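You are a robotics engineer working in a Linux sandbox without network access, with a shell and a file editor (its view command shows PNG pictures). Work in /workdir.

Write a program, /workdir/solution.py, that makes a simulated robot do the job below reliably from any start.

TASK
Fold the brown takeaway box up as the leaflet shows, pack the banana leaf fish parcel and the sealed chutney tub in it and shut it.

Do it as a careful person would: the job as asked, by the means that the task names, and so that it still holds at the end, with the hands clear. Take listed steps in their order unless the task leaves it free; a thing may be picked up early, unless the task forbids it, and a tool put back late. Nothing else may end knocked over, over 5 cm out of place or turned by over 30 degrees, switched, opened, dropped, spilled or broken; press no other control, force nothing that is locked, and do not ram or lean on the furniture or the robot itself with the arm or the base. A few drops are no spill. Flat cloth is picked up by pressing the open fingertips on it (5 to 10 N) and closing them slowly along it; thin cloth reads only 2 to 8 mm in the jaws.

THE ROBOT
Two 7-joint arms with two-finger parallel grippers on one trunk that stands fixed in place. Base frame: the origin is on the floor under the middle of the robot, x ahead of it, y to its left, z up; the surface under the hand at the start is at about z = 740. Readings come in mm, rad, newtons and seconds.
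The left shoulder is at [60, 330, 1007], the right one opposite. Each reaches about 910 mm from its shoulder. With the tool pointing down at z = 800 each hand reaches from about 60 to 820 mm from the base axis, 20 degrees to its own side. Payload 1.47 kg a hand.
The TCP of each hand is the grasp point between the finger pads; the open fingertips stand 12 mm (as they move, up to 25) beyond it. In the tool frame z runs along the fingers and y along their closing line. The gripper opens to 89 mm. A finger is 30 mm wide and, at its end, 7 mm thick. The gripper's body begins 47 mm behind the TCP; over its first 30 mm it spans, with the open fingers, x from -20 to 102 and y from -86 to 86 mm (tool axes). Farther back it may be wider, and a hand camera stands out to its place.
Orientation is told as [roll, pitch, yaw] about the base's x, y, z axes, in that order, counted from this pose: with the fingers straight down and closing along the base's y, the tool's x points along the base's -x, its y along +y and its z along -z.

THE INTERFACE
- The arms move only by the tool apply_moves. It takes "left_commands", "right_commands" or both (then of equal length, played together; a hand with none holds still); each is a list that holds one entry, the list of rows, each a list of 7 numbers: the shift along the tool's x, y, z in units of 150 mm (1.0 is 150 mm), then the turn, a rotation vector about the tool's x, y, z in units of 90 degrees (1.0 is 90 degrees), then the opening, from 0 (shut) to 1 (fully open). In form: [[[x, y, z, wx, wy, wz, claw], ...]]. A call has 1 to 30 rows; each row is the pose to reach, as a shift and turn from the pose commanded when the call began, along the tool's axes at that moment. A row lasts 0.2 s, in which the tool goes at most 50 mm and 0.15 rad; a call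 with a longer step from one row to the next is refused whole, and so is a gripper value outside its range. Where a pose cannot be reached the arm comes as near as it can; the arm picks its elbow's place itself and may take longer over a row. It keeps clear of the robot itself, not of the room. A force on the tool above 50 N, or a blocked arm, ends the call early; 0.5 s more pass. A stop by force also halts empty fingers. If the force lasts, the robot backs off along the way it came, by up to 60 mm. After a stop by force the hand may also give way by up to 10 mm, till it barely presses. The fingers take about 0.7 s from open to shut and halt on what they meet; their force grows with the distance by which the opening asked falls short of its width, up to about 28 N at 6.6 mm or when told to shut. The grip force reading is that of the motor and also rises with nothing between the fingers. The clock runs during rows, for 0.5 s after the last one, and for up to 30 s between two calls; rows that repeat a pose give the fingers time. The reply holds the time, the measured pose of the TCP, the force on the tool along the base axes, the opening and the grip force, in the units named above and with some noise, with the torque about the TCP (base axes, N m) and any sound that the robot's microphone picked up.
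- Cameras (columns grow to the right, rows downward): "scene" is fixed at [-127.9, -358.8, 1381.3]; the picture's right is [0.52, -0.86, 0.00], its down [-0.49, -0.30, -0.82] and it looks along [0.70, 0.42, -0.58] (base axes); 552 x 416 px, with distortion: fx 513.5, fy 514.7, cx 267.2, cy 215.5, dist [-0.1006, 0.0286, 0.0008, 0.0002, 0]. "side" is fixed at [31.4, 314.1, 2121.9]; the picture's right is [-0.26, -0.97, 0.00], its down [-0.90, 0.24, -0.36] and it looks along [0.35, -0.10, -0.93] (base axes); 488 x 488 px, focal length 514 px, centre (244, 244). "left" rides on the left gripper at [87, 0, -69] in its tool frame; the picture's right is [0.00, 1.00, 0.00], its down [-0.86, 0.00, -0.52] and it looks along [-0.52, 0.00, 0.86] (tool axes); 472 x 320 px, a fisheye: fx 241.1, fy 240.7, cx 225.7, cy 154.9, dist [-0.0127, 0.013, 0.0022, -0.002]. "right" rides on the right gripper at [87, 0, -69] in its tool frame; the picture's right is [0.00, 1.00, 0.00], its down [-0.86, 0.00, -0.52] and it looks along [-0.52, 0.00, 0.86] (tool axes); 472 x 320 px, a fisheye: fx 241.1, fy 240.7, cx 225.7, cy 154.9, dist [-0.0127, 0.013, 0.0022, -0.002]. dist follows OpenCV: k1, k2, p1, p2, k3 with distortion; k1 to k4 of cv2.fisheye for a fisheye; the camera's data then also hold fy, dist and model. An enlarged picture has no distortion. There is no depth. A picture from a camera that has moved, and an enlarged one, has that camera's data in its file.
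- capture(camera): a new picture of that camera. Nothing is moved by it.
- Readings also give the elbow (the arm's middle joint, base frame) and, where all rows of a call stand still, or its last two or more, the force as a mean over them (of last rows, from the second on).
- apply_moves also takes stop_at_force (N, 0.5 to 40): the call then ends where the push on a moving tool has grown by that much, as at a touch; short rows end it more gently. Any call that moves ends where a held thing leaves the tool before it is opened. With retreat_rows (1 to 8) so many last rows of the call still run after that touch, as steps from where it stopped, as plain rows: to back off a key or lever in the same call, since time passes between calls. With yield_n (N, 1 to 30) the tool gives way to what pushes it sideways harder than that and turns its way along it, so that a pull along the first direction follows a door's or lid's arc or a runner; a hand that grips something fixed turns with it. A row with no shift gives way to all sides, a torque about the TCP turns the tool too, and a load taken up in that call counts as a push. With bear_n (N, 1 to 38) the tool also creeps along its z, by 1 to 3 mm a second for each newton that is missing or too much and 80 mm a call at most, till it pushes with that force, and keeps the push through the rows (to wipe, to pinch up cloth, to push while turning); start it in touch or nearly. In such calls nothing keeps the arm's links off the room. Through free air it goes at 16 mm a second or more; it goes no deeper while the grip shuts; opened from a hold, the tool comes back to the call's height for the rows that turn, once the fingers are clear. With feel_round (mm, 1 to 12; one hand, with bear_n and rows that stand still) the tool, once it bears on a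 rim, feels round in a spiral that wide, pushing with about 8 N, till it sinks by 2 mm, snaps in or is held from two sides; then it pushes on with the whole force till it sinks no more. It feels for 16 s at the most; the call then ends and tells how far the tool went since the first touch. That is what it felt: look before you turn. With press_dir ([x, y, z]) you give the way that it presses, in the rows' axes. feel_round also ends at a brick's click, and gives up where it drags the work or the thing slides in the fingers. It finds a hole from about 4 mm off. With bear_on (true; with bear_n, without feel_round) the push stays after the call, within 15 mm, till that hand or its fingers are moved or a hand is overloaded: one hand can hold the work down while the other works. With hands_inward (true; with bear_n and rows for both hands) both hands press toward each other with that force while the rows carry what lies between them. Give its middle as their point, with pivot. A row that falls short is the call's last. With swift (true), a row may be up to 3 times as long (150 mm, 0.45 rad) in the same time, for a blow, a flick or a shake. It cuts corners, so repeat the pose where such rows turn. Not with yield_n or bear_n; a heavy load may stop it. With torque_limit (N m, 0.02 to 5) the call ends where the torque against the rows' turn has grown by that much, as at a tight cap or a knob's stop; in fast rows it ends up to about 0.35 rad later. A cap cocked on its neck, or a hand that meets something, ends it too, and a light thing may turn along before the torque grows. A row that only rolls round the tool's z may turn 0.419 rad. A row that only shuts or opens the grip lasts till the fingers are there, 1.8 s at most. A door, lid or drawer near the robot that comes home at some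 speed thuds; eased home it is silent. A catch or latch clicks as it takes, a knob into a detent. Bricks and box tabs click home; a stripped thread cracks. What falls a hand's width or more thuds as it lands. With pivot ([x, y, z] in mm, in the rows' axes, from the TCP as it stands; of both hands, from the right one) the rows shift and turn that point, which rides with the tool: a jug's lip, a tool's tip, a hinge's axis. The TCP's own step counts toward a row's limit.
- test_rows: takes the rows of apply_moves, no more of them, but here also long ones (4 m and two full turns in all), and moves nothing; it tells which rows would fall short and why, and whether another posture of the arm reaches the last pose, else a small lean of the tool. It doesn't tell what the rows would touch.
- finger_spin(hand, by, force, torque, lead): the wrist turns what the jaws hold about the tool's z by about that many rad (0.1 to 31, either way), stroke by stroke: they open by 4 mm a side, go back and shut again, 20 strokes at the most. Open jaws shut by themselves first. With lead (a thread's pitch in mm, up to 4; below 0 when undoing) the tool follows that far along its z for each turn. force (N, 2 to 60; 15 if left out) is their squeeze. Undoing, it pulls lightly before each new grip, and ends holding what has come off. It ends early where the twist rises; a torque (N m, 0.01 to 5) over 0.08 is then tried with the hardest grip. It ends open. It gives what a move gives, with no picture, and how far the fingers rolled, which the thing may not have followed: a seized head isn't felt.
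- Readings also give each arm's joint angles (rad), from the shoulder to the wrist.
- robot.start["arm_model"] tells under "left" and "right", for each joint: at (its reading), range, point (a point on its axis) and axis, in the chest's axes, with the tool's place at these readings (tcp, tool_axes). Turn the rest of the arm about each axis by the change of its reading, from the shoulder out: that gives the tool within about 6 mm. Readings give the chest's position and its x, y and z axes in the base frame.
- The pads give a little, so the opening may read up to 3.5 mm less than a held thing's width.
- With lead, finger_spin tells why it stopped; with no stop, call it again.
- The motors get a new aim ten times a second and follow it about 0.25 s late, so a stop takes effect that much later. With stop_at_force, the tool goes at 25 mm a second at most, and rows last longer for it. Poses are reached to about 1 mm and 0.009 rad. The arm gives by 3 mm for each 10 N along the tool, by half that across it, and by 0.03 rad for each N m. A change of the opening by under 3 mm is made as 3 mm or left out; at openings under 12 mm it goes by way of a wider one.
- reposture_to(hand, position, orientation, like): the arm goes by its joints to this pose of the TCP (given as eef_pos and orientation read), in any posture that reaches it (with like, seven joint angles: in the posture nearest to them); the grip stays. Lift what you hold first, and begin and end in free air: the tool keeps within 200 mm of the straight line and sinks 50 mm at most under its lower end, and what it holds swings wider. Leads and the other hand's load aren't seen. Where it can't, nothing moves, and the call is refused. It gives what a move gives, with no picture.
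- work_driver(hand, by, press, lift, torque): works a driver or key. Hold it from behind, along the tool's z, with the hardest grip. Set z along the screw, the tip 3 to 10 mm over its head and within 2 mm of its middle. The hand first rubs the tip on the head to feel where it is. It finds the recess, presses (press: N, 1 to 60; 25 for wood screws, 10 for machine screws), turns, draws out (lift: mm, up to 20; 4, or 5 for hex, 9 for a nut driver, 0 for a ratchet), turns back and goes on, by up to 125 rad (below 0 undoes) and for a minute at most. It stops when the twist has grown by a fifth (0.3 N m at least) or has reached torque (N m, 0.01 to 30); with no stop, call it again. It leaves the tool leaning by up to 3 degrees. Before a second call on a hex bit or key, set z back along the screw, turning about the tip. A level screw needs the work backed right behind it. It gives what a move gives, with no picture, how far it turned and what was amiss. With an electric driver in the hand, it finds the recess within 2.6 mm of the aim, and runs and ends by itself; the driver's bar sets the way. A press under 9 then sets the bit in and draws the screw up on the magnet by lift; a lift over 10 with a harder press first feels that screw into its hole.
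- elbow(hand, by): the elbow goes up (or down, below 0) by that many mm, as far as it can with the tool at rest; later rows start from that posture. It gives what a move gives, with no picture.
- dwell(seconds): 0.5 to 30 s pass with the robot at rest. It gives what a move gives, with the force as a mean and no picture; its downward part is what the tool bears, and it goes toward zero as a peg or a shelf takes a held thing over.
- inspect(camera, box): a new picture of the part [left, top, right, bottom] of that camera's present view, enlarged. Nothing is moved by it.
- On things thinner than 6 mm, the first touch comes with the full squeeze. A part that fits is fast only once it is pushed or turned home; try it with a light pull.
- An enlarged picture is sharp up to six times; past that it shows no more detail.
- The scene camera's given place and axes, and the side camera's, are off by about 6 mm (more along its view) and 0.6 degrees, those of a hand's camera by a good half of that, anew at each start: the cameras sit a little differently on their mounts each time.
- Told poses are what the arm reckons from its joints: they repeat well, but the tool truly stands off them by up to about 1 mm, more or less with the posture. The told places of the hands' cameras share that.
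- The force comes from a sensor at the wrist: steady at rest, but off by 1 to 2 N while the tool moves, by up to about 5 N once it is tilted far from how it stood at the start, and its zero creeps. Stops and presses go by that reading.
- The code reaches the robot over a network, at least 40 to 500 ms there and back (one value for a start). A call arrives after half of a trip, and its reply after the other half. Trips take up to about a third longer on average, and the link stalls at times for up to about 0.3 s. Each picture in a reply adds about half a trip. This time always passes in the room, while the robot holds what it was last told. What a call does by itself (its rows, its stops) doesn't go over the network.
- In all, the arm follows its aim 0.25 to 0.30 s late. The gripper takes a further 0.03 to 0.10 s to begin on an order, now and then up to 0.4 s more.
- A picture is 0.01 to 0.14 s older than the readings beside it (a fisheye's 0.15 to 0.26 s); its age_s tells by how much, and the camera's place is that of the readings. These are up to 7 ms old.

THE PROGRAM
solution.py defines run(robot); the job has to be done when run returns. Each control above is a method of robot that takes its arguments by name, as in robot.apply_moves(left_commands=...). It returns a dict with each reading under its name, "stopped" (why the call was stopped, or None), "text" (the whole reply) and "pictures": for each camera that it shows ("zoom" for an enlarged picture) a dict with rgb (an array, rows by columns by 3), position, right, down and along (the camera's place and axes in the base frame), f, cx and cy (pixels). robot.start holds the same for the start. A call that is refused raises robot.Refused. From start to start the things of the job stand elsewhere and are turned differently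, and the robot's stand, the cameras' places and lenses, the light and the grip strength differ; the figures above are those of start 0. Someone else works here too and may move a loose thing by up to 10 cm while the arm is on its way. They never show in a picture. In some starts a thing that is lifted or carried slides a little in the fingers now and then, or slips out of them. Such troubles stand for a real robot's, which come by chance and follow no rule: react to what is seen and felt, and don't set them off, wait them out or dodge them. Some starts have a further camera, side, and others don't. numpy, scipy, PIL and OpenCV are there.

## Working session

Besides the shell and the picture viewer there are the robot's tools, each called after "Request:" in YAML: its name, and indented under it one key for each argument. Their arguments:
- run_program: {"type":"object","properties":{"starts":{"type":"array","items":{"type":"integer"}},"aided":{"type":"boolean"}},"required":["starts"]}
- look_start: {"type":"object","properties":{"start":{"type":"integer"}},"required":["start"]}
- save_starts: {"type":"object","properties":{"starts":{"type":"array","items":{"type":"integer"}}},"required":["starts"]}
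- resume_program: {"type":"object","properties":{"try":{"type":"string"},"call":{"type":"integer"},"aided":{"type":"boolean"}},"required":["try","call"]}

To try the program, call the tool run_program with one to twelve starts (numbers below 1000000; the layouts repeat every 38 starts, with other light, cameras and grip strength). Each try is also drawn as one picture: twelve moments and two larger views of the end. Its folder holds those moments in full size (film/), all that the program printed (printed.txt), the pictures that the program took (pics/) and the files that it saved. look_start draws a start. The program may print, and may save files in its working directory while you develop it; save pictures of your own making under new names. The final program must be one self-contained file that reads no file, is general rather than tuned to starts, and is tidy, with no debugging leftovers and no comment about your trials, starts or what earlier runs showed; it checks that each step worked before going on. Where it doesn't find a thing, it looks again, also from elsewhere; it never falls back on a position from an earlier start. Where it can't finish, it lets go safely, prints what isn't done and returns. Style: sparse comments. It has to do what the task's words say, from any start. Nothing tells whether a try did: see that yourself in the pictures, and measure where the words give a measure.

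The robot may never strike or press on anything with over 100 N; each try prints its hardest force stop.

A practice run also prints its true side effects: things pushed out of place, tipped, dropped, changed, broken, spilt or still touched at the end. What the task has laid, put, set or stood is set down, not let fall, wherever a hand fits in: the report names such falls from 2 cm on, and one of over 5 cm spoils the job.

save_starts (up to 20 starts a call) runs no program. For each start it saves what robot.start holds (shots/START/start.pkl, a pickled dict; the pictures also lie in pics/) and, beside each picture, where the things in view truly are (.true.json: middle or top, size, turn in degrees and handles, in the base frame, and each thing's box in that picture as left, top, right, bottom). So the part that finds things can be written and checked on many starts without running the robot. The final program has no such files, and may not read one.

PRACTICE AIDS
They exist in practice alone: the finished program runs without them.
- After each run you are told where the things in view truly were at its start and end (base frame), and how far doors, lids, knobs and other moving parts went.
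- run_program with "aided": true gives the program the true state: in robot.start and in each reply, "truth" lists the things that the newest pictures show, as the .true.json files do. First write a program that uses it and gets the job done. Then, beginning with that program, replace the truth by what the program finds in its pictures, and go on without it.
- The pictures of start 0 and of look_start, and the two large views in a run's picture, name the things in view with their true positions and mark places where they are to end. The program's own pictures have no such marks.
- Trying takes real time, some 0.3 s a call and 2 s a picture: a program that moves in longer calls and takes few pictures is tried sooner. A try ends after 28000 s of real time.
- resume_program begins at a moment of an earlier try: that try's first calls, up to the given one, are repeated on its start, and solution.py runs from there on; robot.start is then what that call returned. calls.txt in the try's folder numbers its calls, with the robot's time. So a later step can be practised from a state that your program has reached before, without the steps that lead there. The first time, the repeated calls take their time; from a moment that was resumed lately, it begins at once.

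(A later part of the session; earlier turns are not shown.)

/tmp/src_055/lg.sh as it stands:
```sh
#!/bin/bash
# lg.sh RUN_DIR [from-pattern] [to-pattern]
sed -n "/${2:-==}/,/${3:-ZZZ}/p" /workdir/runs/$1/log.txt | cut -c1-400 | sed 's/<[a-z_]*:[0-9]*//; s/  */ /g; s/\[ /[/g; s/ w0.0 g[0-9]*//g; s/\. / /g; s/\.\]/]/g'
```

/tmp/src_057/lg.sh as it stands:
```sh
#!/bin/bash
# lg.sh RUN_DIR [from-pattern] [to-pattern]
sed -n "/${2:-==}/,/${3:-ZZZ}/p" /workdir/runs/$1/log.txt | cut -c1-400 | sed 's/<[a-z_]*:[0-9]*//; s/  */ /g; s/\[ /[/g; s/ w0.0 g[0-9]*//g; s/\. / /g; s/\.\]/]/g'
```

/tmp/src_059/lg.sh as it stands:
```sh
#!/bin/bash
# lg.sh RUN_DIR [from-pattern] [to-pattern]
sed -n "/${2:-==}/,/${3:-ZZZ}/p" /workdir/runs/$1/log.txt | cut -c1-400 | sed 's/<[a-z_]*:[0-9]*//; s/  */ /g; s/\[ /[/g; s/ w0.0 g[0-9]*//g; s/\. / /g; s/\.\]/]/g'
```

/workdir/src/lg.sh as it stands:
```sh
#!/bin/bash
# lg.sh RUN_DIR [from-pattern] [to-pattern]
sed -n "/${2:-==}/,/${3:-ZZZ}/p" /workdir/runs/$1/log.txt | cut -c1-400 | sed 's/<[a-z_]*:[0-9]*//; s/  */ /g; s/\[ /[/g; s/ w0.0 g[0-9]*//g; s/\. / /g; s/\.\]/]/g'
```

Request:
run_program:
  starts: [45,46,48,49,50,51,52,54,55]
  aided: true

```text
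start 45: the program ran to its end; ended at 866 s after 327 calls; force stops 0; side effects: none; picture: runs/062_start45/film.png
truly, at the start (base frame, mm): brown takeaway box middle [446.0, 189.0, 741.0], turned -92.0 degrees; banana leaf fish parcel middle [540.0, -58.0, 758.0], turned -11.0 degrees; brown takeaway box inside top [448.0, 188.0, 743.0], turned -92.0 degrees; sealed chutney tub middle [523.0, -153.0, 760.0], turned -11.0 degrees; brown takeaway box front wall middle [334.0, 192.0, 741.0], turned to -0.0 degrees (shut 90.0, open 0.0); brown takeaway box left side middle [450.0, 313.0, 741.0], turned to 0.0 degrees (shut 90.0, open 0.0); brown takeaway box wall top middle [306.0, 193.0, 741.0], turned to -0.0 degrees (shut 90.0, open 0.0); brown takeaway box left front ear middle [337.0, 316.0, 741.0], turned to -0.0 degrees (shut 90.0, open 0.0); brown takeaway box inner wall middle [278.0, 193.0, 741.0], turned to -0.0 degrees (shut 90.0, open 0.0); small steel tray middle [534.0, -94.0, 746.0], turned -11.0 degrees; brown takeaway box right front ear middle [330.0, 68.0, 741.0], turned to -0.0 degrees (shut 90.0, open 0.0); brown takeaway box right side middle [442.0, 64.0, 741.0], turned to 0.0 degrees (shut 90.0, open 0.0); brown takeaway box back wall middle [558.0, 185.0, 741.0], turned to -0.0 degrees (shut 90.0, open 0.0); brown takeaway box left back ear middle [561.0, 309.0, 741.0], turned to 0.0 degrees (shut 90.0, open 0.0); brown takeaway box right back ear middle [554.0, 61.0, 741.0], turned to 0.0 degrees (shut 90.0, open 0.0); brown takeaway box lid middle [664.0, 182.0, 741.0], turned to 0.0 degrees (shut 90.0, open 0.0)
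truly, at the end (base frame, mm): brown takeaway box middle [393.0, 120.0, 741.0], turned -74.0 degrees; banana leaf fish parcel middle [388.0, 158.0, 757.0], turned 107.0 degrees; brown takeaway box inside top [395.0, 120.0, 743.0], turned -74.0 degrees; sealed chutney tub middle [410.0, 77.0, 759.0], turned -11.0 degrees; brown takeaway box left lid wing middle [370.0, 212.0, 772.0], turned to 89.5 degrees (shut 90.0, open 0.0); brown takeaway box left side middle [365.0, 215.0, 767.0], turned to 89.2 degrees (shut 90.0, open 0.0); brown takeaway box left front ear middle [293.0, 164.0, 767.0], turned to 89.6 degrees (shut 90.0, open 0.0); brown takeaway box left back ear middle [453.0, 212.0, 767.0], turned to 89.5 degrees (shut 90.0, open 0.0); brown takeaway box lid middle [400.0, 122.0, 792.0], turned to 92.4 degrees (shut 90.0, open 0.0); brown takeaway box wall top middle [313.0, 96.0, 792.0], turned to 83.8 degrees (shut 90.0, open 0.0); brown takeaway box lid flap middle [321.0, 99.0, 771.0], turned to 87.2 degrees (shut 90.0, open 0.0); brown takeaway box inner wall middle [316.0, 98.0, 768.0], turned to 95.4 degrees (shut 90.0, open 0.0); brown takeaway box front wall middle [310.0, 96.0, 767.0], turned to 89.5 degrees (shut 90.0, open 0.0); brown takeaway box back wall middle [477.0, 144.0, 767.0], turned to 87.5 degrees (shut 90.0, open 0.0)
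truly, parts that move: brown takeaway box front wall turns from 90 (shut) to 0 (open) degrees: -0 at the start, -0 to 90.8 on the way, 89.5 at the end; brown takeaway box left side turns from 90 (shut) to 0 (open) degrees: 0 at the start, 0 to 145.6 on the way, 89.2 at the end; brown takeaway box wall top turns from 90 (shut) to 0 (open) degrees: -0 at the start, -0 to 98.3 on the way, 83.8 at the end; brown takeaway box left front ear turns from 90 (shut) to 0 (open) degrees: -0 at the start, -26.2 to 145.1 on the way, 89.6 at the end; brown takeaway box inner wall turns from 90 (shut) to 0 (open) degrees: -0 at the start, -0 to 112.1 on the way, 95.4 at the end; brown takeaway box right front ear turns from 90 (shut) to 0 (open) degrees: -0 at the start, -26.1 to 143.2 on the way, 89.6 at the end; brown takeaway box right side turns from 90 (shut) to 0 (open) degrees: 0 at the start, 0 to 145.6 on the way, 89.2 at the end; brown takeaway box back wall turns from 90 (shut) to 0 (open) degrees: -0 at the start, -1 to 90.5 on the way, 87.5 at the end
front wall: the tabs have not clicked home

start 46: the program ran to its end; ended at 813 s after 300 calls; force stops 0; side effects: none; picture: runs/062_start46/film.png
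truly, at the start (base frame, mm): brown takeaway box middle [470.0, 100.0, 741.0], turned -83.0 degrees; banana leaf fish parcel middle [434.0, -153.0, 758.0], turned 65.0 degrees; brown takeaway box inside top [472.0, 100.0, 743.0], turned -83.0 degrees; sealed chutney tub middle [521.0, -193.0, 760.0], turned 65.0 degrees; brown takeaway box left side middle [456.0, 224.0, 741.0], turned to 0.0 degrees (shut 90.0, open 0.0); brown takeaway box front wall middle [359.0, 87.0, 741.0], turned to -0.0 degrees (shut 90.0, open 0.0); brown takeaway box wall top middle [331.0, 84.0, 741.0], turned to -0.0 degrees (shut 90.0, open 0.0); brown takeaway box left front ear middle [344.0, 210.0, 741.0], turned to -0.0 degrees (shut 90.0, open 0.0); brown takeaway box back wall middle [581.0, 113.0, 741.0], turned to -0.0 degrees (shut 90.0, open 0.0); brown takeaway box inner wall middle [303.0, 81.0, 741.0], turned to -0.0 degrees (shut 90.0, open 0.0); brown takeaway box left back ear middle [566.0, 236.0, 741.0], turned to 0.0 degrees (shut 90.0, open 0.0); small steel tray middle [466.0, -168.0, 746.0], turned 65.0 degrees; brown takeaway box right side middle [485.0, -23.0, 741.0], turned to 0.0 degrees (shut 90.0, open 0.0); brown takeaway box right front ear middle [373.0, -36.0, 741.0], turned to -0.0 degrees (shut 90.0, open 0.0); brown takeaway box right back ear middle [595.0, -10.0, 741.0], turned to 0.0 degrees (shut 90.0, open 0.0); brown takeaway box lid middle [687.0, 126.0, 741.0], turned to 0.0 degrees (shut 90.0, open 0.0)
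truly, at the end (base frame, mm): brown takeaway box middle [401.0, 63.0, 741.0], turned -81.0 degrees; banana leaf fish parcel middle [398.0, 99.0, 757.0], turned 99.0 degrees; brown takeaway box inside top [403.0, 63.0, 743.0], turned -81.0 degrees; sealed chutney tub middle [413.0, 16.0, 759.0], turned 65.0 degrees; brown takeaway box left lid wing middle [391.0, 157.0, 772.0], turned to 90.5 degrees (shut 90.0, open 0.0); brown takeaway box left side middle [387.0, 161.0, 767.0], turned to 89.3 degrees (shut 90.0, open 0.0); brown takeaway box left front ear middle [309.0, 120.0, 767.0], turned to 89.6 degrees (shut 90.0, open 0.0); brown takeaway box left back ear middle [473.0, 146.0, 767.0], turned to 89.4 degrees (shut 90.0, open 0.0); brown takeaway box wall top middle [319.0, 51.0, 792.0], turned to 86.4 degrees (shut 90.0, open 0.0); small steel tray middle [466.0, -168.0, 746.0], turned 65.0 degrees
truly, parts that move: brown takeaway box left side turns from 90 (shut) to 0 (open) degrees: 0 at the start, 0 to 146.5 on the way, 89.3 at the end; brown takeaway box front wall turns from 90 (shut) to 0 (open) degrees: -0 at the start, -0 to 90.6 on the way, 89.4 at the end; brown takeaway box wall top turns from 90 (shut) to 0 (open) degrees: -0 at the start, -0 to 98.4 on the way, 86.4 at the end; brown takeaway box left front ear turns from 90 (shut) to 0 (open) degrees: -0 at the start, -27.9 to 144.5 on the way, 89.6 at the end; brown takeaway box back wall turns from 90 (shut) to 0 (open) degrees: -0 at the start, -0.2 to 90.5 on the way, 87.5 at the end; brown takeaway box inner wall turns from 90 (shut) to 0 (open) degrees: -0 at the start, -0 to 109.7 on the way, 92.8 at the end; brown takeaway box left back ear turns from 90 (shut) to 0 (open) degrees: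 0 at the start, -27.9 to 145 on the way, 89.4 at the end; brown takeaway box right side turns from 90 (shut) to 0 (open) degrees: 0 at the start, 0 to 146.1 on the way, 89.3 at the end

start 48: the program ran to its end; ended at 832 s after 320 calls; force stops 0; side effects: none; picture: runs/062_start48/film.png
truly, at the start (base frame, mm): brown takeaway box middle [454.0, 45.0, 741.0], turned -92.0 degrees; banana leaf fish parcel middle [356.0, -236.0, 758.0], turned 108.0 degrees; brown takeaway box inside top [456.0, 45.0, 743.0], turned -92.0 degrees; sealed chutney tub middle [447.0, -207.0, 760.0], turned 108.0 degrees; brown takeaway box left side middle [458.0, 169.0, 741.0], turned to 0.0 degrees (shut 90.0, open 0.0); small steel tray middle [390.0, -225.0, 746.0], turned 108.0 degrees; brown takeaway box left front ear middle [346.0, 172.0, 741.0], turned to -0.0 degrees (shut 90.0, open 0.0); brown takeaway box left back ear middle [569.0, 165.0, 741.0], turned to 0.0 degrees (shut 90.0, open 0.0); brown takeaway box front wall middle [342.0, 48.0, 741.0], turned to -0.0 degrees (shut 90.0, open 0.0); brown takeaway box right side middle [450.0, -79.0, 741.0], turned to 0.0 degrees (shut 90.0, open 0.0); brown takeaway box wall top middle [314.0, 49.0, 741.0], turned to -0.0 degrees (shut 90.0, open 0.0); brown takeaway box back wall middle [566.0, 41.0, 741.0], turned to -0.0 degrees (shut 90.0, open 0.0); brown takeaway box right front ear middle [337.0, -75.0, 741.0], turned to -0.0 degrees (shut 90.0, open 0.0); brown takeaway box inner wall middle [286.0, 50.0, 741.0], turned to -0.0 degrees (shut 90.0, open 0.0); brown takeaway box right back ear middle [561.0, -83.0, 741.0], turned to 0.0 degrees (shut 90.0, open 0.0); brown takeaway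 box left lid wing middle [679.0, 151.0, 741.0], turned to 0.0 degrees (shut 90.0, open 0.0)
truly, at the end (base frame, mm): brown takeaway box middle [403.0, 51.0, 741.0], turned -82.0 degrees; banana leaf fish parcel middle [404.0, 87.0, 757.0], turned 98.0 degrees; brown takeaway box inside top [404.0, 51.0, 743.0], turned -82.0 degrees; sealed chutney tub middle [414.0, 8.0, 759.0], turned 108.0 degrees; small steel tray middle [390.0, -225.0, 746.0], turned 108.0 degrees; brown takeaway box left side middle [388.0, 149.0, 767.0], turned to 89.6 degrees (shut 90.0, open 0.0); brown takeaway box left lid wing middle [393.0, 145.0, 770.0], turned to 90.1 degrees (shut 90.0, open 0.0); brown takeaway box left front ear middle [310.0, 108.0, 767.0], turned to 89.6 degrees (shut 90.0, open 0.0); brown takeaway box left back ear middle [475.0, 133.0, 767.0], turned to 89.4 degrees (shut 90.0, open 0.0)
truly, parts that move: brown takeaway box left side turns from 90 (shut) to 0 (open) degrees: 0 at the start, 0 to 146.5 on the way, 89.6 at the end; brown takeaway box left front ear turns from 90 (shut) to 0 (open) degrees: -0 at the start, -27.9 to 143.3 on the way, 89.6 at the end; brown takeaway box left back ear turns from 90 (shut) to 0 (open) degrees: 0 at the start, -27.9 to 143.1 on the way, 89.4 at the end; brown takeaway box front wall turns from 90 (shut) to 0 (open) degrees: -0 at the start, -0 to 90.6 on the way, 89.4 at the end; brown takeaway box right side turns from 90 (shut) to 0 (open) degrees: 0 at the start, 0 to 146.7 on the way, 89.6 at the end; brown takeaway box wall top turns from 90 (shut) to 0 (open) degrees: -0 at the start, -0 to 98.4 on the way, 87 at the end; brown takeaway box back wall turns from 90 (shut) to 0 (open) degrees: -0 at the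 start, -1.4 to 90.5 on the way, 87.5 at the end; brown takeaway box right front ear turns from 90 (shut) to 0 (open) degrees: -0 at the start, -27.9 to 150.4 on the way, 89.6 at the end

start 49: the program ran to its end; ended at 874 s after 313 calls; force stops 0; side effects: none; picture: runs/062_start49/film.png
truly, at the start (base frame, mm): brown takeaway box middle [502.0, 128.0, 741.0], turned -74.0 degrees; banana leaf fish parcel middle [554.0, -200.0, 758.0], turned 179.0 degrees; brown takeaway box inside top [503.0, 128.0, 743.0], turned -74.0 degrees; sealed chutney tub middle [556.0, -104.0, 760.0], turned 179.0 degrees; small steel tray middle [555.0, -164.0, 746.0], turned 179.0 degrees; brown takeaway box left side middle [467.0, 247.0, 741.0], turned to 0.0 degrees (shut 90.0, open 0.0); brown takeaway box right front ear middle [428.0, -23.0, 741.0], turned to -0.0 degrees (shut 90.0, open 0.0); brown takeaway box left front ear middle [359.0, 216.0, 741.0], turned to -0.0 degrees (shut 90.0, open 0.0); brown takeaway box front wall middle [394.0, 97.0, 741.0], turned to -0.0 degrees (shut 90.0, open 0.0); brown takeaway box left back ear middle [574.0, 278.0, 741.0], turned to 0.0 degrees (shut 90.0, open 0.0); brown takeaway box wall top middle [367.0, 89.0, 741.0], turned to -0.0 degrees (shut 90.0, open 0.0); brown takeaway box back wall middle [609.0, 159.0, 741.0], turned to -0.0 degrees (shut 90.0, open 0.0); brown takeaway box inner wall middle [340.0, 81.0, 741.0], turned to -0.0 degrees (shut 90.0, open 0.0); brown takeaway box right side middle [536.0, 8.0, 741.0], turned to 0.0 degrees (shut 90.0, open 0.0); brown takeaway box right back ear middle [643.0, 39.0, 741.0], turned to 0.0 degrees (shut 90.0, open 0.0); brown takeaway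 box left lid wing middle [683.0, 299.0, 741.0], turned to 0.0 degrees (shut 90.0, open 0.0)
truly, at the end (base frame, mm): brown takeaway box middle [393.0, 82.0, 741.0], turned -82.0 degrees; banana leaf fish parcel middle [398.0, 119.0, 757.0], turned -82.0 degrees; brown takeaway box inside top [395.0, 83.0, 743.0], turned -82.0 degrees; sealed chutney tub middle [405.0, 35.0, 759.0], turned 178.0 degrees; brown takeaway box left side middle [379.0, 181.0, 767.0], turned to 89.3 degrees (shut 90.0, open 0.0); brown takeaway box left lid wing middle [384.0, 176.0, 771.0], turned to 90.1 degrees (shut 90.0, open 0.0); brown takeaway box left front ear middle [300.0, 140.0, 767.0], turned to 89.6 degrees (shut 90.0, open 0.0); brown takeaway box left back ear middle [465.0, 165.0, 767.0], turned to 89.4 degrees (shut 90.0, open 0.0); brown takeaway box wall top middle [310.0, 71.0, 792.0], turned to 85.7 degrees (shut 90.0, open 0.0); brown takeaway box lid middle [400.0, 83.0, 791.0], turned to 93.0 degrees (shut 90.0, open 0.0); brown takeaway box lid flap middle [318.0, 72.0, 769.0], turned to 86.7 degrees (shut 90.0, open 0.0); brown takeaway box inner wall middle [314.0, 71.0, 767.0], turned to 93.5 degrees (shut 90.0, open 0.0); brown takeaway box front wall middle [307.0, 70.0, 767.0], turned to 89.4 degrees (shut 90.0, open 0.0)
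truly, parts that move: brown takeaway box left side turns from 90 (shut) to 0 (open) degrees: 0 at the start, 0 to 145.8 on the way, 89.3 at the end; brown takeaway box right front ear turns from 90 (shut) to 0 (open) degrees: -0 at the start, -27.9 to 145.3 on the way, 89.6 at the end; brown takeaway box left front ear turns from 90 (shut) to 0 (open) degrees: -0 at the start, -26.7 to 144.7 on the way, 89.6 at the end; brown takeaway box front wall turns from 90 (shut) to 0 (open) degrees: -0 at the start, -0 to 90.7 on the way, 89.4 at the end; brown takeaway box left back ear turns from 90 (shut) to 0 (open) degrees: 0 at the start, -26.7 to 142.6 on the way, 89.4 at the end; brown takeaway box wall top turns from 90 (shut) to 0 (open) degrees: -0 at the start, -0 to 98.5 on the way, 85.7 at the end; brown takeaway box back wall turns from 90 (shut) to 0 (open) degrees: -0 at the start, -0.2 to 90.5 on the way, 87.5 at the end; brown takeaway box inner wall turns from 90 (shut) to 0 (open) degrees: -0 at the start, -0 to 110.3 on the way, 93.5 at the end

start 50: the program ran to its end; ended at 834 s after 302 calls; force stops 0; side effects: none; picture: runs/062_start50/film.png
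truly, at the start (base frame, mm): brown takeaway box middle [499.0, 127.0, 741.0], turned -100.0 degrees; banana leaf fish parcel middle [597.0, -154.0, 758.0], turned 7.0 degrees; brown takeaway box inside top [501.0, 126.0, 743.0], turned -100.0 degrees; sealed chutney tub middle [609.0, -250.0, 760.0], turned 7.0 degrees; brown takeaway box front wall middle [389.0, 146.0, 741.0], turned to -0.0 degrees (shut 90.0, open 0.0); brown takeaway box wall top middle [361.0, 151.0, 741.0], turned to -0.0 degrees (shut 90.0, open 0.0); brown takeaway box inner wall middle [334.0, 155.0, 741.0], turned to -0.0 degrees (shut 90.0, open 0.0); brown takeaway box right front ear middle [367.0, 24.0, 741.0], turned to -0.0 degrees (shut 90.0, open 0.0); brown takeaway box right side middle [478.0, 4.0, 741.0], turned to 0.0 degrees (shut 90.0, open 0.0); brown takeaway box left front ear middle [410.0, 268.0, 741.0], turned to -0.0 degrees (shut 90.0, open 0.0); brown takeaway box left side middle [521.0, 249.0, 741.0], turned to 0.0 degrees (shut 90.0, open 0.0); brown takeaway box back wall middle [609.0, 107.0, 741.0], turned to -0.0 degrees (shut 90.0, open 0.0); brown takeaway box right back ear middle [588.0, -15.0, 741.0], turned to 0.0 degrees (shut 90.0, open 0.0); brown takeaway box left back ear middle [630.0, 230.0, 741.0], turned to 0.0 degrees (shut 90.0, open 0.0); brown takeaway box lid middle [714.0, 89.0, 741.0], turned to 0.0 degrees (shut 90.0, open 0.0); brown takeaway box right lid wing middle [698.0, -24.0, 741.0], turned to 0.0 degrees (shut 90.0, open 0.0)
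truly, at the end (base frame, mm): brown takeaway box middle [402.0, 61.0, 741.0], turned -82.0 degrees; banana leaf fish parcel middle [405.0, 99.0, 757.0], turned 98.0 degrees; brown takeaway box inside top [404.0, 62.0, 743.0], turned -82.0 degrees; sealed chutney tub middle [413.0, 13.0, 759.0], turned 8.0 degrees; brown takeaway box left lid wing middle [392.0, 155.0, 773.0], turned to 90.1 degrees (shut 90.0, open 0.0); brown takeaway box left side middle [388.0, 160.0, 767.0], turned to 89.2 degrees (shut 90.0, open 0.0); brown takeaway box left front ear middle [310.0, 119.0, 767.0], turned to 89.6 degrees (shut 90.0, open 0.0); brown takeaway box left back ear middle [475.0, 144.0, 767.0], turned to 89.4 degrees (shut 90.0, open 0.0); brown takeaway box wall top middle [320.0, 49.0, 792.0], turned to 86.1 degrees (shut 90.0, open 0.0)
truly, parts that move: brown takeaway box front wall turns from 90 (shut) to 0 (open) degrees: -0 at the start, -0 to 90.7 on the way, 89.4 at the end; brown takeaway box wall top turns from 90 (shut) to 0 (open) degrees: -0 at the start, -0 to 98.5 on the way, 86.1 at the end; brown takeaway box inner wall turns from 90 (shut) to 0 (open) degrees: -0 at the start, -0 to 109.6 on the way, 93.1 at the end; brown takeaway box right front ear turns from 90 (shut) to 0 (open) degrees: -0 at the start, -27.9 to 144.9 on the way, 89.6 at the end; brown takeaway box right side turns from 90 (shut) to 0 (open) degrees: 0 at the start, 0 to 146.6 on the way, 89.3 at the end; brown takeaway box left front ear turns from 90 (shut) to 0 (open) degrees: -0 at the start, -26.9 to 143.1 on the way, 89.6 at the end; brown takeaway box left side turns from 90 (shut) to 0 (open) degrees: 0 at the start, 0 to 145.9 on the way, 89.2 at the end; brown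 takeaway box back wall turns from 90 (shut) to 0 (open) degrees: -0 at the start, -0.2 to 90.5 on the way, 87.4 at the end

start 51: the program ran to its end; ended at 945 s after 330 calls; force stops 0; side effects: none; picture: runs/062_start51/film.png
truly, at the start (base frame, mm): brown takeaway box middle [505.0, 126.0, 741.0], turned -70.0 degrees; banana leaf fish parcel middle [510.0, -113.0, 758.0], turned 88.0 degrees; brown takeaway box inside top [506.0, 127.0, 743.0], turned -70.0 degrees; sealed chutney tub middle [606.0, -116.0, 760.0], turned 88.0 degrees; brown takeaway box left side middle [462.0, 243.0, 741.0], turned to 0.0 degrees (shut 90.0, open 0.0); brown takeaway box left back ear middle [567.0, 281.0, 741.0], turned to 0.0 degrees (shut 90.0, open 0.0); brown takeaway box left front ear middle [357.0, 205.0, 741.0], turned to -0.0 degrees (shut 90.0, open 0.0); brown takeaway box back wall middle [610.0, 164.0, 741.0], turned to -0.0 degrees (shut 90.0, open 0.0); brown takeaway box left lid wing middle [674.0, 309.0, 741.0], turned to 0.0 degrees (shut 90.0, open 0.0); brown takeaway box front wall middle [399.0, 88.0, 741.0], turned to -0.0 degrees (shut 90.0, open 0.0); brown takeaway box right front ear middle [441.0, -28.0, 741.0], turned to -0.0 degrees (shut 90.0, open 0.0); brown takeaway box wall top middle [373.0, 79.0, 741.0], turned to -0.0 degrees (shut 90.0, open 0.0); brown takeaway box lid middle [710.0, 201.0, 741.0], turned to 0.0 degrees (shut 90.0, open 0.0); brown takeaway box inner wall middle [347.0, 69.0, 741.0], turned to -0.0 degrees (shut 90.0, open 0.0); small steel tray middle [546.0, -114.0, 746.0], turned 88.0 degrees; brown takeaway box right side middle [547.0, 10.0, 741.0], turned to 0.0 degrees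 (shut 90.0, open 0.0)
truly, at the end (base frame, mm): brown takeaway box middle [443.0, 73.0, 741.0], turned -74.0 degrees; banana leaf fish parcel middle [440.0, 110.0, 757.0], turned 106.0 degrees; brown takeaway box inside top [444.0, 74.0, 743.0], turned -74.0 degrees; sealed chutney tub middle [461.0, 29.0, 759.0], turned 91.0 degrees; brown takeaway box left side middle [415.0, 169.0, 767.0], turned to 89.3 degrees (shut 90.0, open 0.0); brown takeaway box left lid wing middle [420.0, 165.0, 772.0], turned to 90.0 degrees (shut 90.0, open 0.0); brown takeaway box left front ear middle [343.0, 118.0, 767.0], turned to 89.6 degrees (shut 90.0, open 0.0)
truly, parts that move: brown takeaway box left side turns from 90 (shut) to 0 (open) degrees: 0 at the start, 0 to 145.5 on the way, 89.3 at the end; brown takeaway box left back ear turns from 90 (shut) to 0 (open) degrees: 0 at the start, -25.9 to 146.6 on the way, 89.5 at the end; brown takeaway box left front ear turns from 90 (shut) to 0 (open) degrees: -0 at the start, -25.9 to 146.6 on the way, 89.6 at the end; brown takeaway box back wall turns from 90 (shut) to 0 (open) degrees: -0 at the start, -0.4 to 90.5 on the way, 87.5 at the end; brown takeaway box left lid wing turns from 90 (shut) to 0 (open) degrees: 0 at the start, 0 to 159.4 on the way, 90 at the end; brown takeaway box front wall turns from 90 (shut) to 0 (open) degrees: -0 at the start, -0 to 90.7 on the way, 89.4 at the end; brown takeaway box right front ear turns from 90 (shut) to 0 (open) degrees: -0 at the start, -25.3 to 147.4 on the way, 89.6 at the end; brown takeaway box wall top turns from 90 (shut) to 0 (open) degrees: -0 at the start, -0 to 98.3 on the way, 86.5 at the end
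tub: stopped in row 14 (right hand): the force on the tool changed by as much as was asked; the commanded pose now lies on the row's line, as far along as the tool got

start 52: the program ran to its end; ended at 863 s after 308 calls; force stops 0; side effects: none; picture: runs/062_start52/film.png
truly, at the start (base frame, mm): brown takeaway box middle [547.0, 146.0, 741.0], turned -82.0 degrees; banana leaf fish parcel middle [546.0, -148.0, 758.0], turned -21.0 degrees; brown takeaway box inside top [549.0, 147.0, 743.0], turned -82.0 degrees; sealed chutney tub middle [512.0, -238.0, 760.0], turned -21.0 degrees; small steel tray middle [534.0, -182.0, 746.0], turned -21.0 degrees; brown takeaway box front wall middle [436.0, 131.0, 741.0], turned to -0.0 degrees (shut 90.0, open 0.0); brown takeaway box wall top middle [408.0, 128.0, 741.0], turned to -0.0 degrees (shut 90.0, open 0.0); brown takeaway box inner wall middle [380.0, 124.0, 741.0], turned to -0.0 degrees (shut 90.0, open 0.0); brown takeaway box left front ear middle [419.0, 254.0, 741.0], turned to -0.0 degrees (shut 90.0, open 0.0); brown takeaway box left side middle [530.0, 270.0, 741.0], turned to 0.0 degrees (shut 90.0, open 0.0); brown takeaway box right front ear middle [452.0, 8.0, 741.0], turned to -0.0 degrees (shut 90.0, open 0.0); brown takeaway box right side middle [564.0, 23.0, 741.0], turned to 0.0 degrees (shut 90.0, open 0.0); brown takeaway box back wall middle [658.0, 162.0, 741.0], turned to -0.0 degrees (shut 90.0, open 0.0); brown takeaway box left back ear middle [640.0, 284.0, 741.0], turned to 0.0 degrees (shut 90.0, open 0.0); brown takeaway box right back ear middle [674.0, 39.0, 741.0], turned to 0.0 degrees (shut 90.0, open 0.0)
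truly, at the end (base frame, mm): brown takeaway box middle [403.0, 61.0, 741.0], turned -82.0 degrees; banana leaf fish parcel middle [402.0, 98.0, 757.0], turned 98.0 degrees; brown takeaway box inside top [405.0, 61.0, 743.0], turned -82.0 degrees; sealed chutney tub middle [416.0, 21.0, 759.0], turned -20.0 degrees; brown takeaway box left lid wing middle [394.0, 155.0, 772.0], turned to 89.6 degrees (shut 90.0, open 0.0); brown takeaway box left side middle [389.0, 160.0, 767.0], turned to 89.3 degrees (shut 90.0, open 0.0); brown takeaway box left front ear middle [311.0, 119.0, 767.0], turned to 89.6 degrees (shut 90.0, open 0.0); brown takeaway box left back ear middle [476.0, 144.0, 767.0], turned to 89.4 degrees (shut 90.0, open 0.0); brown takeaway box wall top middle [320.0, 49.0, 792.0], turned to 86.0 degrees (shut 90.0, open 0.0)
truly, parts that move: brown takeaway box front wall turns from 90 (shut) to 0 (open) degrees: -0 at the start, -0 to 90.7 on the way, 89.4 at the end; brown takeaway box wall top turns from 90 (shut) to 0 (open) degrees: -0 at the start, -0 to 98.3 on the way, 86 at the end; brown takeaway box inner wall turns from 90 (shut) to 0 (open) degrees: -0 at the start, -0 to 110.2 on the way, 93.2 at the end; brown takeaway box left front ear turns from 90 (shut) to 0 (open) degrees: -0 at the start, -27.2 to 143.8 on the way, 89.6 at the end; brown takeaway box left side turns from 90 (shut) to 0 (open) degrees: 0 at the start, 0 to 146 on the way, 89.3 at the end; brown takeaway box right front ear turns from 90 (shut) to 0 (open) degrees: -0 at the start, -24.9 to 147.1 on the way, 89.6 at the end; brown takeaway box right side turns from 90 (shut) to 0 (open) degrees: 0 at the start, 0 to 145.1 on the way, 89.2 at the end; brown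 takeaway box back wall turns from 90 (shut) to 0 (open) degrees: -0 at the start, -0.2 to 90.5 on the way, 87.5 at the end

start 54: the program ran to its end; ended at 944 s after 310 calls; force stops 0; side effects: none; picture: runs/062_start54/film.png
truly, at the start (base frame, mm): brown takeaway box middle [446.0, 277.0, 741.0], turned -104.0 degrees; banana leaf fish parcel middle [470.0, -90.0, 758.0], turned -38.0 degrees; brown takeaway box inside top [447.0, 277.0, 743.0], turned -104.0 degrees; sealed chutney tub middle [411.0, -165.0, 760.0], turned -38.0 degrees; small steel tray middle [448.0, -118.0, 746.0], turned -38.0 degrees; brown takeaway box right side middle [417.0, 157.0, 741.0], turned to 0.0 degrees (shut 90.0, open 0.0); brown takeaway box front wall middle [337.0, 304.0, 741.0], turned to -0.0 degrees (shut 90.0, open 0.0); brown takeaway box right front ear middle [307.0, 183.0, 741.0], turned to -0.0 degrees (shut 90.0, open 0.0); brown takeaway box wall top middle [309.0, 310.0, 741.0], turned to -0.0 degrees (shut 90.0, open 0.0); brown takeaway box inner wall middle [282.0, 317.0, 741.0], turned to -0.0 degrees (shut 90.0, open 0.0); brown takeaway box back wall middle [554.0, 251.0, 741.0], turned to -0.0 degrees (shut 90.0, open 0.0); brown takeaway box right back ear middle [525.0, 131.0, 741.0], turned to 0.0 degrees (shut 90.0, open 0.0); brown takeaway box left side middle [475.0, 398.0, 741.0], turned to 0.0 degrees (shut 90.0, open 0.0); brown takeaway box left front ear middle [365.0, 424.0, 741.0], turned to -0.0 degrees (shut 90.0, open 0.0); brown takeaway box left back ear middle [583.0, 372.0, 741.0], turned to 0.0 degrees (shut 90.0, open 0.0); brown takeaway box lid middle [658.0, 226.0, 741.0], turned to 0.0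 degrees (shut 90.0, open 0.0)
truly, at the end (base frame, mm): brown takeaway box middle [394.0, 111.0, 741.0], turned -78.0 degrees; brown takeaway box left lid wing middle [378.0, 205.0, 772.0], turned to 89.7 degrees (shut 90.0, open 0.0); brown takeaway box left side middle [373.0, 208.0, 767.0], turned to 89.2 degrees (shut 90.0, open 0.0); brown takeaway box left front ear middle [298.0, 162.0, 767.0], turned to 89.6 degrees (shut 90.0, open 0.0); brown takeaway box left back ear middle [461.0, 198.0, 767.0], turned to 89.4 degrees (shut 90.0, open 0.0); brown takeaway box wall top middle [312.0, 94.0, 792.0], turned to 86.4 degrees (shut 90.0, open 0.0); brown takeaway box lid middle [401.0, 113.0, 792.0], turned to 92.3 degrees (shut 90.0, open 0.0); brown takeaway box lid flap middle [320.0, 96.0, 772.0], turned to 87.3 degrees (shut 90.0, open 0.0); brown takeaway box inner wall middle [316.0, 95.0, 767.0], turned to 92.7 degrees (shut 90.0, open 0.0); brown takeaway box front wall middle [309.0, 93.0, 767.0], turned to 89.4 degrees (shut 90.0, open 0.0); brown takeaway box back wall middle [480.0, 129.0, 767.0], turned to 87.5 degrees (shut 90.0, open 0.0)
truly, parts that move: brown takeaway box right side turns from 90 (shut) to 0 (open) degrees: 0 at the start, 0 to 146.6 on the way, 89.4 at the end; brown takeaway box front wall turns from 90 (shut) to 0 (open) degrees: -0 at the start, -0 to 90.8 on the way, 89.4 at the end; brown takeaway box right front ear turns from 90 (shut) to 0 (open) degrees: -0 at the start, -27.9 to 142.5 on the way, 89.6 at the end; brown takeaway box wall top turns from 90 (shut) to 0 (open) degrees: -0 at the start, -0 to 98.3 on the way, 86.4 at the end; brown takeaway box inner wall turns from 90 (shut) to 0 (open) degrees: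 -0 at the start, -0 to 110.3 on the way, 92.7 at the end; brown takeaway box back wall turns from 90 (shut) to 0 (open) degrees: -0 at the start, -0.1 to 90.5 on the way, 87.5 at the end; brown takeaway box right back ear turns from 90 (shut) to 0 (open) degrees: 0 at the start, -27.9 to 141.8 on the way, 89.4 at the end; brown takeaway box left side turns from 90 (shut) to 0 (open) degrees: 0 at the start, 0 to 145.2 on the way, 89.2 at the end

start 55: the program ran to its end; ended at 851 s after 309 calls; force stops 0; side effects: none; picture: runs/062_start55/film.png
truly, at the start (base frame, mm): brown takeaway box middle [516.0, -3.0, 741.0], turned -100.0 degrees; banana leaf fish parcel middle [460.0, -263.0, 758.0], turned 24.0 degrees; brown takeaway box inside top [517.0, -3.0, 743.0], turned -100.0 degrees; sealed chutney tub middle [499.0, -351.0, 760.0], turned 24.0 degrees; brown takeaway box wall top middle [378.0, 22.0, 741.0], turned to -0.0 degrees (shut 90.0, open 0.0); brown takeaway box front wall middle [406.0, 17.0, 741.0], turned to -0.0 degrees (shut 90.0, open 0.0); brown takeaway box inner wall middle [350.0, 26.0, 741.0], turned to -0.0 degrees (shut 90.0, open 0.0); small steel tray middle [475.0, -296.0, 746.0], turned 24.0 degrees; brown takeaway box left front ear middle [427.0, 139.0, 741.0], turned to -0.0 degrees (shut 90.0, open 0.0); brown takeaway box right front ear middle [383.0, -105.0, 741.0], turned to -0.0 degrees (shut 90.0, open 0.0); brown takeaway box left side middle [537.0, 119.0, 741.0], turned to 0.0 degrees (shut 90.0, open 0.0); brown takeaway box right side middle [494.0, -125.0, 741.0], turned to 0.0 degrees (shut 90.0, open 0.0); brown takeaway box back wall middle [626.0, -22.0, 741.0], turned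 to -0.0 degrees (shut 90.0, open 0.0); brown takeaway box right back ear middle [603.0, -144.0, 741.0], turned to 0.0 degrees (shut 90.0, open 0.0); brown takeaway box left back ear middle [647.0, 100.0, 741.0], turned to 0.0 degrees (shut 90.0, open 0.0)
truly, at the end (base frame, mm): brown takeaway box middle [442.0, 41.0, 741.0], turned -70.0 degrees; banana leaf fish parcel middle [438.0, 79.0, 757.0], turned 110.0 degrees; brown takeaway box inside top [443.0, 41.0, 743.0], turned -70.0 degrees; sealed chutney tub middle [462.0, -2.0, 759.0], turned 25.0 degrees; small steel tray middle [475.0, -296.0, 746.0], turned 24.0 degrees; brown takeaway box left lid wing middle [413.0, 131.0, 772.0], turned to 89.9 degrees (shut 90.0, open 0.0); brown takeaway box left side middle [408.0, 134.0, 767.0], turned to 89.2 degrees (shut 90.0, open 0.0); brown takeaway box left front ear middle [340.0, 79.0, 767.0], turned to 89.6 degrees (shut 90.0, open 0.0)
truly, parts that move: brown takeaway box wall top turns from 90 (shut) to 0 (open) degrees: -0 at the start, -0 to 98.3 on the way, 85.4 at the end; brown takeaway box front wall turns from 90 (shut) to 0 (open) degrees: -0 at the start, -0 to 90.8 on the way, 89.4 at the end; brown takeaway box inner wall turns from 90 (shut) to 0 (open) degrees: -0 at the start, -0 to 110.1 on the way, 93.8 at the end; brown takeaway box left front ear turns from 90 (shut) to 0 (open) degrees: -0 at the start, -27.1 to 145.1 on the way, 89.6 at the end; brown takeaway box right front ear turns from 90 (shut) to 0 (open) degrees: -0 at the start, -24 to 143.7 on the way, 89.6 at the end; brown takeaway box left side turns from 90 (shut) to 0 (open) degrees: 0 at the start, 0 to 145.9 on the way, 89.2 at the end; brown takeaway box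 right side turns from 90 (shut) to 0 (open) degrees: 0 at the start, 0 to 144.8 on the way, 89.2 at the end; brown takeaway box back wall turns from 90 (shut) to 0 (open) degrees: -0 at the start, -0.2 to 90.5 on the way, 87.4 at the end
```

```bash
cd /workdir; src/lg.sh 062_start45 '== front wall' '== flap'; src/lg.sh 062_start51 '== tub' '== lid'; for r in runs/062_*; do echo $r $(grep '  fit' $r/log.txt | tail -1 | sed 's/.*err//'); done
```

```text
== front wall t=333.1
 341 hold_base:952 L[-34.3 48.9 79.3] F[-2 0.5 -0.1] R[18.7 -92.5 115.9] F[-0 -0.1 -0.3] w85.5 g0 el 12(0.0,1.9) 24(0.4,3.1)
 343 hold:811 L[-34.3 48.9 3.5] F[-2.3 -0.8 3.2] 
 345 hold:816 L[-34.3 49 2.4] F[0.8 -1.7 25.8] 
 346 front_wall:1008 L[-34.3 49 2.4] F[0.9 -1.8 26.1] R[18.3 -93.6 46.4] F[0.3 -0.1 -0.3] w85.5 g0 
 349 front_wall:1009 L[-35.6 51.8 3 ] F[0.4 4.3 23 ] R[18.8 -68.2 52.6] F[-0.4 -2.2 -0.4] w48.8 g1 
 351 squeeze:1002 L[-35.6 51.8 3 ] F[0.2 3.9 23.3] R[18.5 -65.9 33.9] F[0.5 -0.5 1.8] w45.5 g0 
 352 squeeze:1002 L[-35.6 51.8 2.9] F[0 3.8 23.3] R[20.8 -70.4 15.7] F[-0.3 1.4 2.5] w35.3 g1 
 !! ['stopped in row 6 (right hand): the held thing left the tool; the commanded pose is now the measured one']
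 356 squeeze:1002 L[-35.7 51 3.3] F[-2.3 -1.5 2.9] R[20.5 -75.8 6.8] F[-0.5 2.1 0.3] w30.4 g1 
 356 squeeze:1003 L[-35.7 51 3.4] F[-2 -1.4 2.9] R[20.5 -75.6 6.9] F[-0 1.9 0.1] w30.4 g1 
 358 squeeze:1002 L[-36 52.5 3.8] F[-2.1 2 1.7] R[18.4 -77.5 9 ] F[0.6 -3 4.1] w12.5 g28 
 360 squeeze:1002 L[-34.8 50.1 4 ] F[-1.2 -2.3 4.3] R[19.5 -80 10.8] F[-1 4.3 1.2] w9.6 g28 
 361 squeeze:1002 L[-34.6 50.1 3.6] F[-1.1 -1.9 3.7] R[20 -82.9 8.7] F[-0.8 2.8 -1.1] w9.2 g28 
 363 squeeze:1002 L[-34.7 50.4 3.7] F[-1.1 -1.5 3.9] R[20.8 -84.9 7.9] F[0.7 1.4 -3.2] w9.2 g28 
 365 squeeze:1002 L[-34.9 51.1 4.9] F[-2 -1.9 6 ] R[20.3 -84.5 7.9] F[0.8 1.5 -3.7] w9.9 g28 
 366 squeeze:1002 L[-36 52.1 3.8] F[-2.5 0.8 3.1] R[19.3 -83.9 8.8] F[0.6 -1 -2.2] w9.2 g28 
 368 front_wall:1022 L[-36 52 3.5] F[-2.4 0.4 2.7] R[20.6 -84.1 89.6] F[0.2 -0 -0.7] w88.1 g0 
 370 front_wall:1024 L[-36 52 3.6] F[-2.4 -0.1 3.3] R[20.4 -80.3 58 ] F[0.6 -0.1 -0.1] 
 373 front_wall:1025 L[-36.2 52.2 3.6] F[-2.5 1.4 2.1] R[19.9 -79 54.2] F[7.1 -6.5 19.6] 
 374 front_wall:1026 L[-36.2 52.2 3.5] F[-2.5 0.8 2.6] R[20.8 -81.2 68.6] F[0.6 -0.3 -0.8] 
 FAILED the tabs have not clicked home
 376 back_off:1225 L[-36.2 52.2 3.6] F[-2.4 0.9 2.5] R[19.8 -80.4 140.3] F[0.3 -0.2 -0.2] 
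 377 unhold:823 L[-37.8 52.5 11.8] F[-1.5 0.4 -0.3] 
 380 back_off:1225 L[-37.9 52.7 81.9] F[-1.7 0.3 -0.7] 
 385 look:784 el -11(0.1,2.2) 144(-0.4,1.6)
 fit #11 [499.1 152.7 -82.5] sup 37 moved [-1.6 1.9 -0.3] err [-0.9 0.7 -0 ] FW=89 IW=108 LBE=85 LFE=89 LS=88 RBE=83 RFE=89 RS=88 WT=69 
 392 hold_base:952 L[-36.2 49.7 80.2] F[-1.2 0.5 -0.2] R[19.8 -93 114.5] F[0.4 -0.2 0.2] w85.5 g0 el 7(0.0,1.9) 8(0.2,3.0)
 394 hold:811 L[-35.5 49.8 3.7] F[-1.4 0.8 1.2] 
 396 hold:816 L[-35.6 49.7 2.4] F[1 -1.5 26.3] 
 398 front_wall:1008 L[-35.6 49.7 2.4] F[1.1 -1.5 26.5] R[19.8 -93.2 44.2] F[0.5 -0.3 0.2] w85.5 g0 
 401 front_wall:1009 L[-35.9 50.3 2.4] F[0.6 -0.3 25.7] R[20 -68.5 50.6] F[0.6 -2.3 -0.3] w47.9 g1 
 403 squeeze:1002 L[-35.9 50.3 2.5] F[0.7 -0.3 25.5] R[19.5 -67.3 31.8] F[-0.4 -2.8 1.7] w44.9 g2 
 !! ['stopped in row 5 (right hand): the held thing left the tool; the commanded pose is now the measured one']
 405 squeeze:1002 L[-36.1 50.3 3.5] F[-1.9 -0.4 2.9] R[20.6 -69.7 14.5] F[-0.2 0.7 0.3] w34.6 g1 
 407 squeeze:1003 L[-36.1 50.3 3.5] F[-1.8 -0.1 2.9] R[19.6 -70.6 15.1] F[-0 1.5 0.1] w34.6 g1 
 409 squeeze:1002 L[-36.1 50.4 3.6] F[-1.8 -0.2 2.9] R[19.9 -76.6 7.3] F[0.1 0.5 0.3] w30.4 g1 
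 411 squeeze:1002 L[-36.4 51.7 4.1] F[-2.2 2.6 2.7] R[18.6 -77.1 8.4] F[1.5 -3.5 3.2] w12.5 g28 
 413 squeeze:1002 L[-34.6 49.1 4.2] F[-0.6 -2.4 5.7] R[20.2 -80.4 10 ] F[-1.4 5.1 0 ] w9.6 g22 
 414 squeeze:1002 L[-34.7 49.2 3.9] F[-0.7 -2.1 4.8] R[20.8 -82.3 8.5] F[-1.3 3.8 -1.7] w9.2 g20 
 416 squeeze:1002 L[-34.7 49.3 3.8] F[-0.7 -1.9 4.6] R[21.4 -83.9 6.5] F[-1.1 2.8 -3 ] w9.6 g22 
 418 squeeze:1002 L[-34.1 49.1 4.4] F[-0.3 -2.9 6.1] R[21.5 -84.7 6.1] F[-1.1 4.1 -4 ] w9.9 g21 
 420 squeeze:1002 L[-36.1 50.8 3.9] F[-1.7 -0.5 4.5] R[20.4 -84.2 7.8] F[1.3 0.2 -2.4] w9.2 g20 
 422 front_wall:1022 L[-36.2 50.9 3.4] F[-1.6 0.1 3.4] R[20.2 -84.5 88.9] F[0.5 -0.3 -0.4] w87.5 g0 
 423 front_wall:1024 L[-36.2 50.9 3.4] F[-1.7 0 3.6] R[19.9 -80.8 58.6] F[0.2 -0 0 ] 
 !! ['heard: click, click']
 426 front_wall:1025 L[-36.4 50.9 3.5] F[-1.6 1 2.9] R[19.7 -79.5 52.8] F[7 -5.8 17.9] 
 427 front_wall:1026 L[-36.3 50.9 3.4] F[-1.6 0.5 3.3] R[20.8 -81.4 68.3] F[0.5 -0.4 -0.4] 
 428 unhold:823 L[-36.7 51.4 9.5] F[-1.8 0.4 -0.5] 
 435 look:784 el -11(0.1,2.2) 166(-0.4,1.7)
 fit #12 [498.3 153.1 -83.1] sup 81 moved [-0.9 0.4 -0.5] err [0.3 2.1 0 ] FW=89 IW=94 LBE=85 LFE=89 LS=89 RBE=83 RFE=89 RS=89 WT=84 
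== flap t=435.0
== tub t=751.0
 find tub #23 1 None err None [606.0, -116.0, 760.0]
 find parcel #23 1 [438.3 108.8 105.9] err (array([0.3, 0.8]), 0) [438.0, 108.0, 757.0]
 763 hover:1153 L[-359.3 -65.3 299.4] F[0.2 -0.7 0.6] R[246.2 -125.8 299 ] F[0 0.1 0.9] w88.8 g0 el 27(-0.1,1.3) 75(-0.5,-2.5)
 774 hover:1153 L[-359.3 -65.5 299.4] F[0.2 -0.6 0.5] R[438.6 -82.9 298.9] F[-0.2 0.2 0.7] w88.8 g0 el 27(-0.1,1.3) 10(-0.2,1.5)
 778 hover:1153 L[-359.3 -65.5 299.4] F[-0 -0.8 0.6] R[324.3 76.4 268.5] F[-0.1 0.5 0.9] w88.8 g0 el 27(-0.1,1.3) -1(-0.0,0.2)
 find tub #26 3 [611 -116 0] err (array([5., 0]), -88) [606.0, -116.0, 760.0]
 784 hover:1157 L[-359.4 -65.5 299.4] F[-0.1 -0.7 0.4] R[226.3 112.7 81.9] F[-0.2 0.4 0.9] w80.1 g0 el 27(-0.1,1.3) -15(-0.1,1.6)
 find tub #27 1 [619 -124 0] err (array([70., -1]), 89) [549.0, -123.0, 760.0]
 787 pick:1165 R[233.5 117 69.2] F[0.1 0.6 0.8] w80.1 g0 
 791 pick:1166 R[233.6 116.7 36.1] F[-0.3 0.5 1.7] w80.1 g0 
 FAILED stopped in row 14 (right hand): the force on the tool changed by as much as was asked; the commanded pose now lies on the row's line, as far along as the tool got
 793 back_off:1225 L[-359.2 -65.7 369.8] F[-0.2 -0.6 0.3] 
 796 back_off:1225 R[233.4 116.4 109.3] F[-0.3 0.5 0.5] w88.8 g0 
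 803 look:784 el 34(0.6,2.6) 115(-0.3,1.5)
 fit #28 [440.5 71.9 -74.3] sup 32 moved [-0 0.3 0 ] err [0.5 0.9 0 ] BW=36 IW=92 LBE=86 LF=58 LLW=90 LS=89 RBE=84 RFE=89 RLW=92 RS=89 WT=86 
 find tub #28 1 None err None [549.0, -123.0, 760.0]
 find parcel #28 1 [438.4 108.7 105.5] err (array([0.4, 0.7]), 0) [438.0, 108.0, 757.0]
 816 posture right el 13(-0.0,1.3) 236(-0.9,-2.0) -> el 13(-0.0,1.3) 0(-0.0,-2.8)
 817 hover:1153 L[-359.3 -65.7 299.9] F[-0.1 -1 0.5] R[247.4 -125.1 299 ] F[-0.6 0.3 0.5] w88.5 g0 el 13(-0.0,1.3) 1(-0.0,-2.8)
 828 hover:1153 L[-359.2 -65.8 299.9] F[0.1 -0.9 0.5] R[438.6 -81.8 298.9] F[0.1 0.3 0.7] w88.5 g0 el 13(-0.0,1.3) -19(0.3,1.4)
 832 hover:1153 L[-359.2 -65.8 299.9] F[-0.1 -1 0.7] R[324.3 77.4 268.4] F[0 0 0.9] w88.5 g0 el 13(-0.0,1.3) 29(0.5,0.3)
 find tub #31 3 [553 -122 0] err (array([4., 1]), 89) [549.0, -123.0, 760.0]
 838 hover:1157 L[-359.3 -65.7 299.9] F[0 -0.6 0.7] R[217.1 55.1 81.8] F[-0.1 0.1 0.5] w80.4 g0 el 13(-0.0,1.3) 39(0.4,1.8)
 find tub #32 1 [551 -116 0] err (array([2., 7]), 89) [549.0, -123.0, 760.0]
 841 pick:1165 R[213 55.5 68.6] F[0.1 0.3 0.7] w80.4 g0 
 845 pick:1166 R[213.3 55.5 22.7] F[0.1 0.4 0.3] w80.4 g0 
 849 pick:1167 R[213.3 55.3 15.5] F[0.1 0.4 0.3] w50.4 g19 
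 851 pick:1169 R[213 55.9 57.1] F[-0.4 0.3 -0.2] w50.4 g19 
 854 pack:1209 R[175.3 -10.4 57.4] F[-0.2 -0.3 -0.1] w50.4 g19 
 856 pack:1209 R[175 -10.4 86.8] F[-0.2 -0.1 -0.4] w50.4 g19 
 859 pack:1209 R[44.9 4.3 86.7] F[-0.3 0.3 0 ] w50.4 g19 
 862 set_down:1180 R[45.2 4.2 28.9] F[-0.1 0.2 -0.2] w50.4 g19 
 866 set_down:1180 R[45.1 4.8 14.3] F[-0.6 -0 0.3] w50.4 g19 
 869 set_down:1183 R[44.7 4.1 97.4] F[-0.3 -0.4 -0.2] w66.4 g0 
 876 look:784 el 39(0.6,2.7) 44(-0.1,1.3)
 fit #33 [440.3 71.7 -74.2] sup 32 moved [-0.2 -0.2 0.1] err [0.3 0.7 0.1] BW=36 IW=92 LBE=86 LF=58 LLW=90 LS=89 RBE=84 RFE=89 RLW=92 RS=89 WT=86 
 find tub #33 1 [458.3 25.7 0 ] err (array([-0.7, -1.3]), 89) [459.0, 27.0, 759.0]
== lid t=876.2
runs/062_start45 [ 2.6 0.6 -0.1] BW=87 IW=95 L=92 LBE=89 LF=87 LLW=89 LS=89 RBE=89 RFE=89 RLW=93 RS=89 WT=83
runs/062_start46 [ 2.9 0.1 -0.3] BW=87 IW=92 L=92 LBE=89 LF=87 LLW=90 LS=89 RBE=89 RFE=89 RLW=93 RS=89 WT=86
runs/062_start48 [ 1.8 -1.1 0.3] BW=87 IW=92 L=93 LBE=89 LF=86 LLW=90 LS=89 RBE=89 RFE=89 RLW=91 RS=89 WT=87
runs/062_start49 [2.6 0.2 0.1] BW=87 IW=93 L=93 LBE=89 LF=86 LLW=90 LS=89 RBE=89 RFE=89 RLW=92 RS=89 WT=85
runs/062_start50 [2.4 0.2 0.3] BW=87 IW=93 L=92 LBE=89 LF=87 LLW=90 LS=89 RBE=89 RFE=89 RLW=90 RS=89 WT=86
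runs/062_start51 [2. 0.5 0.2] BW=87 IW=92 L=92 LBE=89 LF=87 LLW=90 LS=89 RBE=89 RFE=89 RLW=92 RS=89 WT=86
runs/062_start52 [ 3.5 -0.2 0. ] BW=87 IW=93 L=92 LBE=89 LF=87 LLW=89 LS=89 RBE=89 RFE=89 RLW=92 RS=89 WT=86
runs/062_start54 [ 2.7 0.3 -0.2] BW=87 IW=92 L=92 LBE=89 LF=87 LLW=89 LS=89 RBE=89 RFE=89 RLW=94 RS=89 WT=86
runs/062_start55 [ 2.3 0.1 -0.3] BW=87 IW=93 L=92 LBE=89 LF=87 LLW=89 LS=89 RBE=89 RFE=89 RLW=91 RS=89 WT=85
```

```bash
cd /workdir; cat > /tmp/ends.py <<'E'
import sys,glob,cv2,numpy as np
ims=[]
for d in sorted(glob.glob('/workdir/runs/%s_*'%sys.argv[1])):
    p=sorted(glob.glob(d+'/pics/*left.png'))
    im=np.hstack([cv2.imread(q)[20:260,86:386] for q in p[-2:]])
    cv2.putText(im,d.split('_')[-1],(5,18),0,.6,(0,255,255),2); ims.append(im)
while len(ims)%3: ims.append(ims[0]*0)
cv2.imwrite('/tmp/a.png',np.vstack([np.hstack(ims[i:i+3]) for i in range(0,len(ims),3)]))
E
python3 /tmp/ends.py 062
```

```text
(no output)
```

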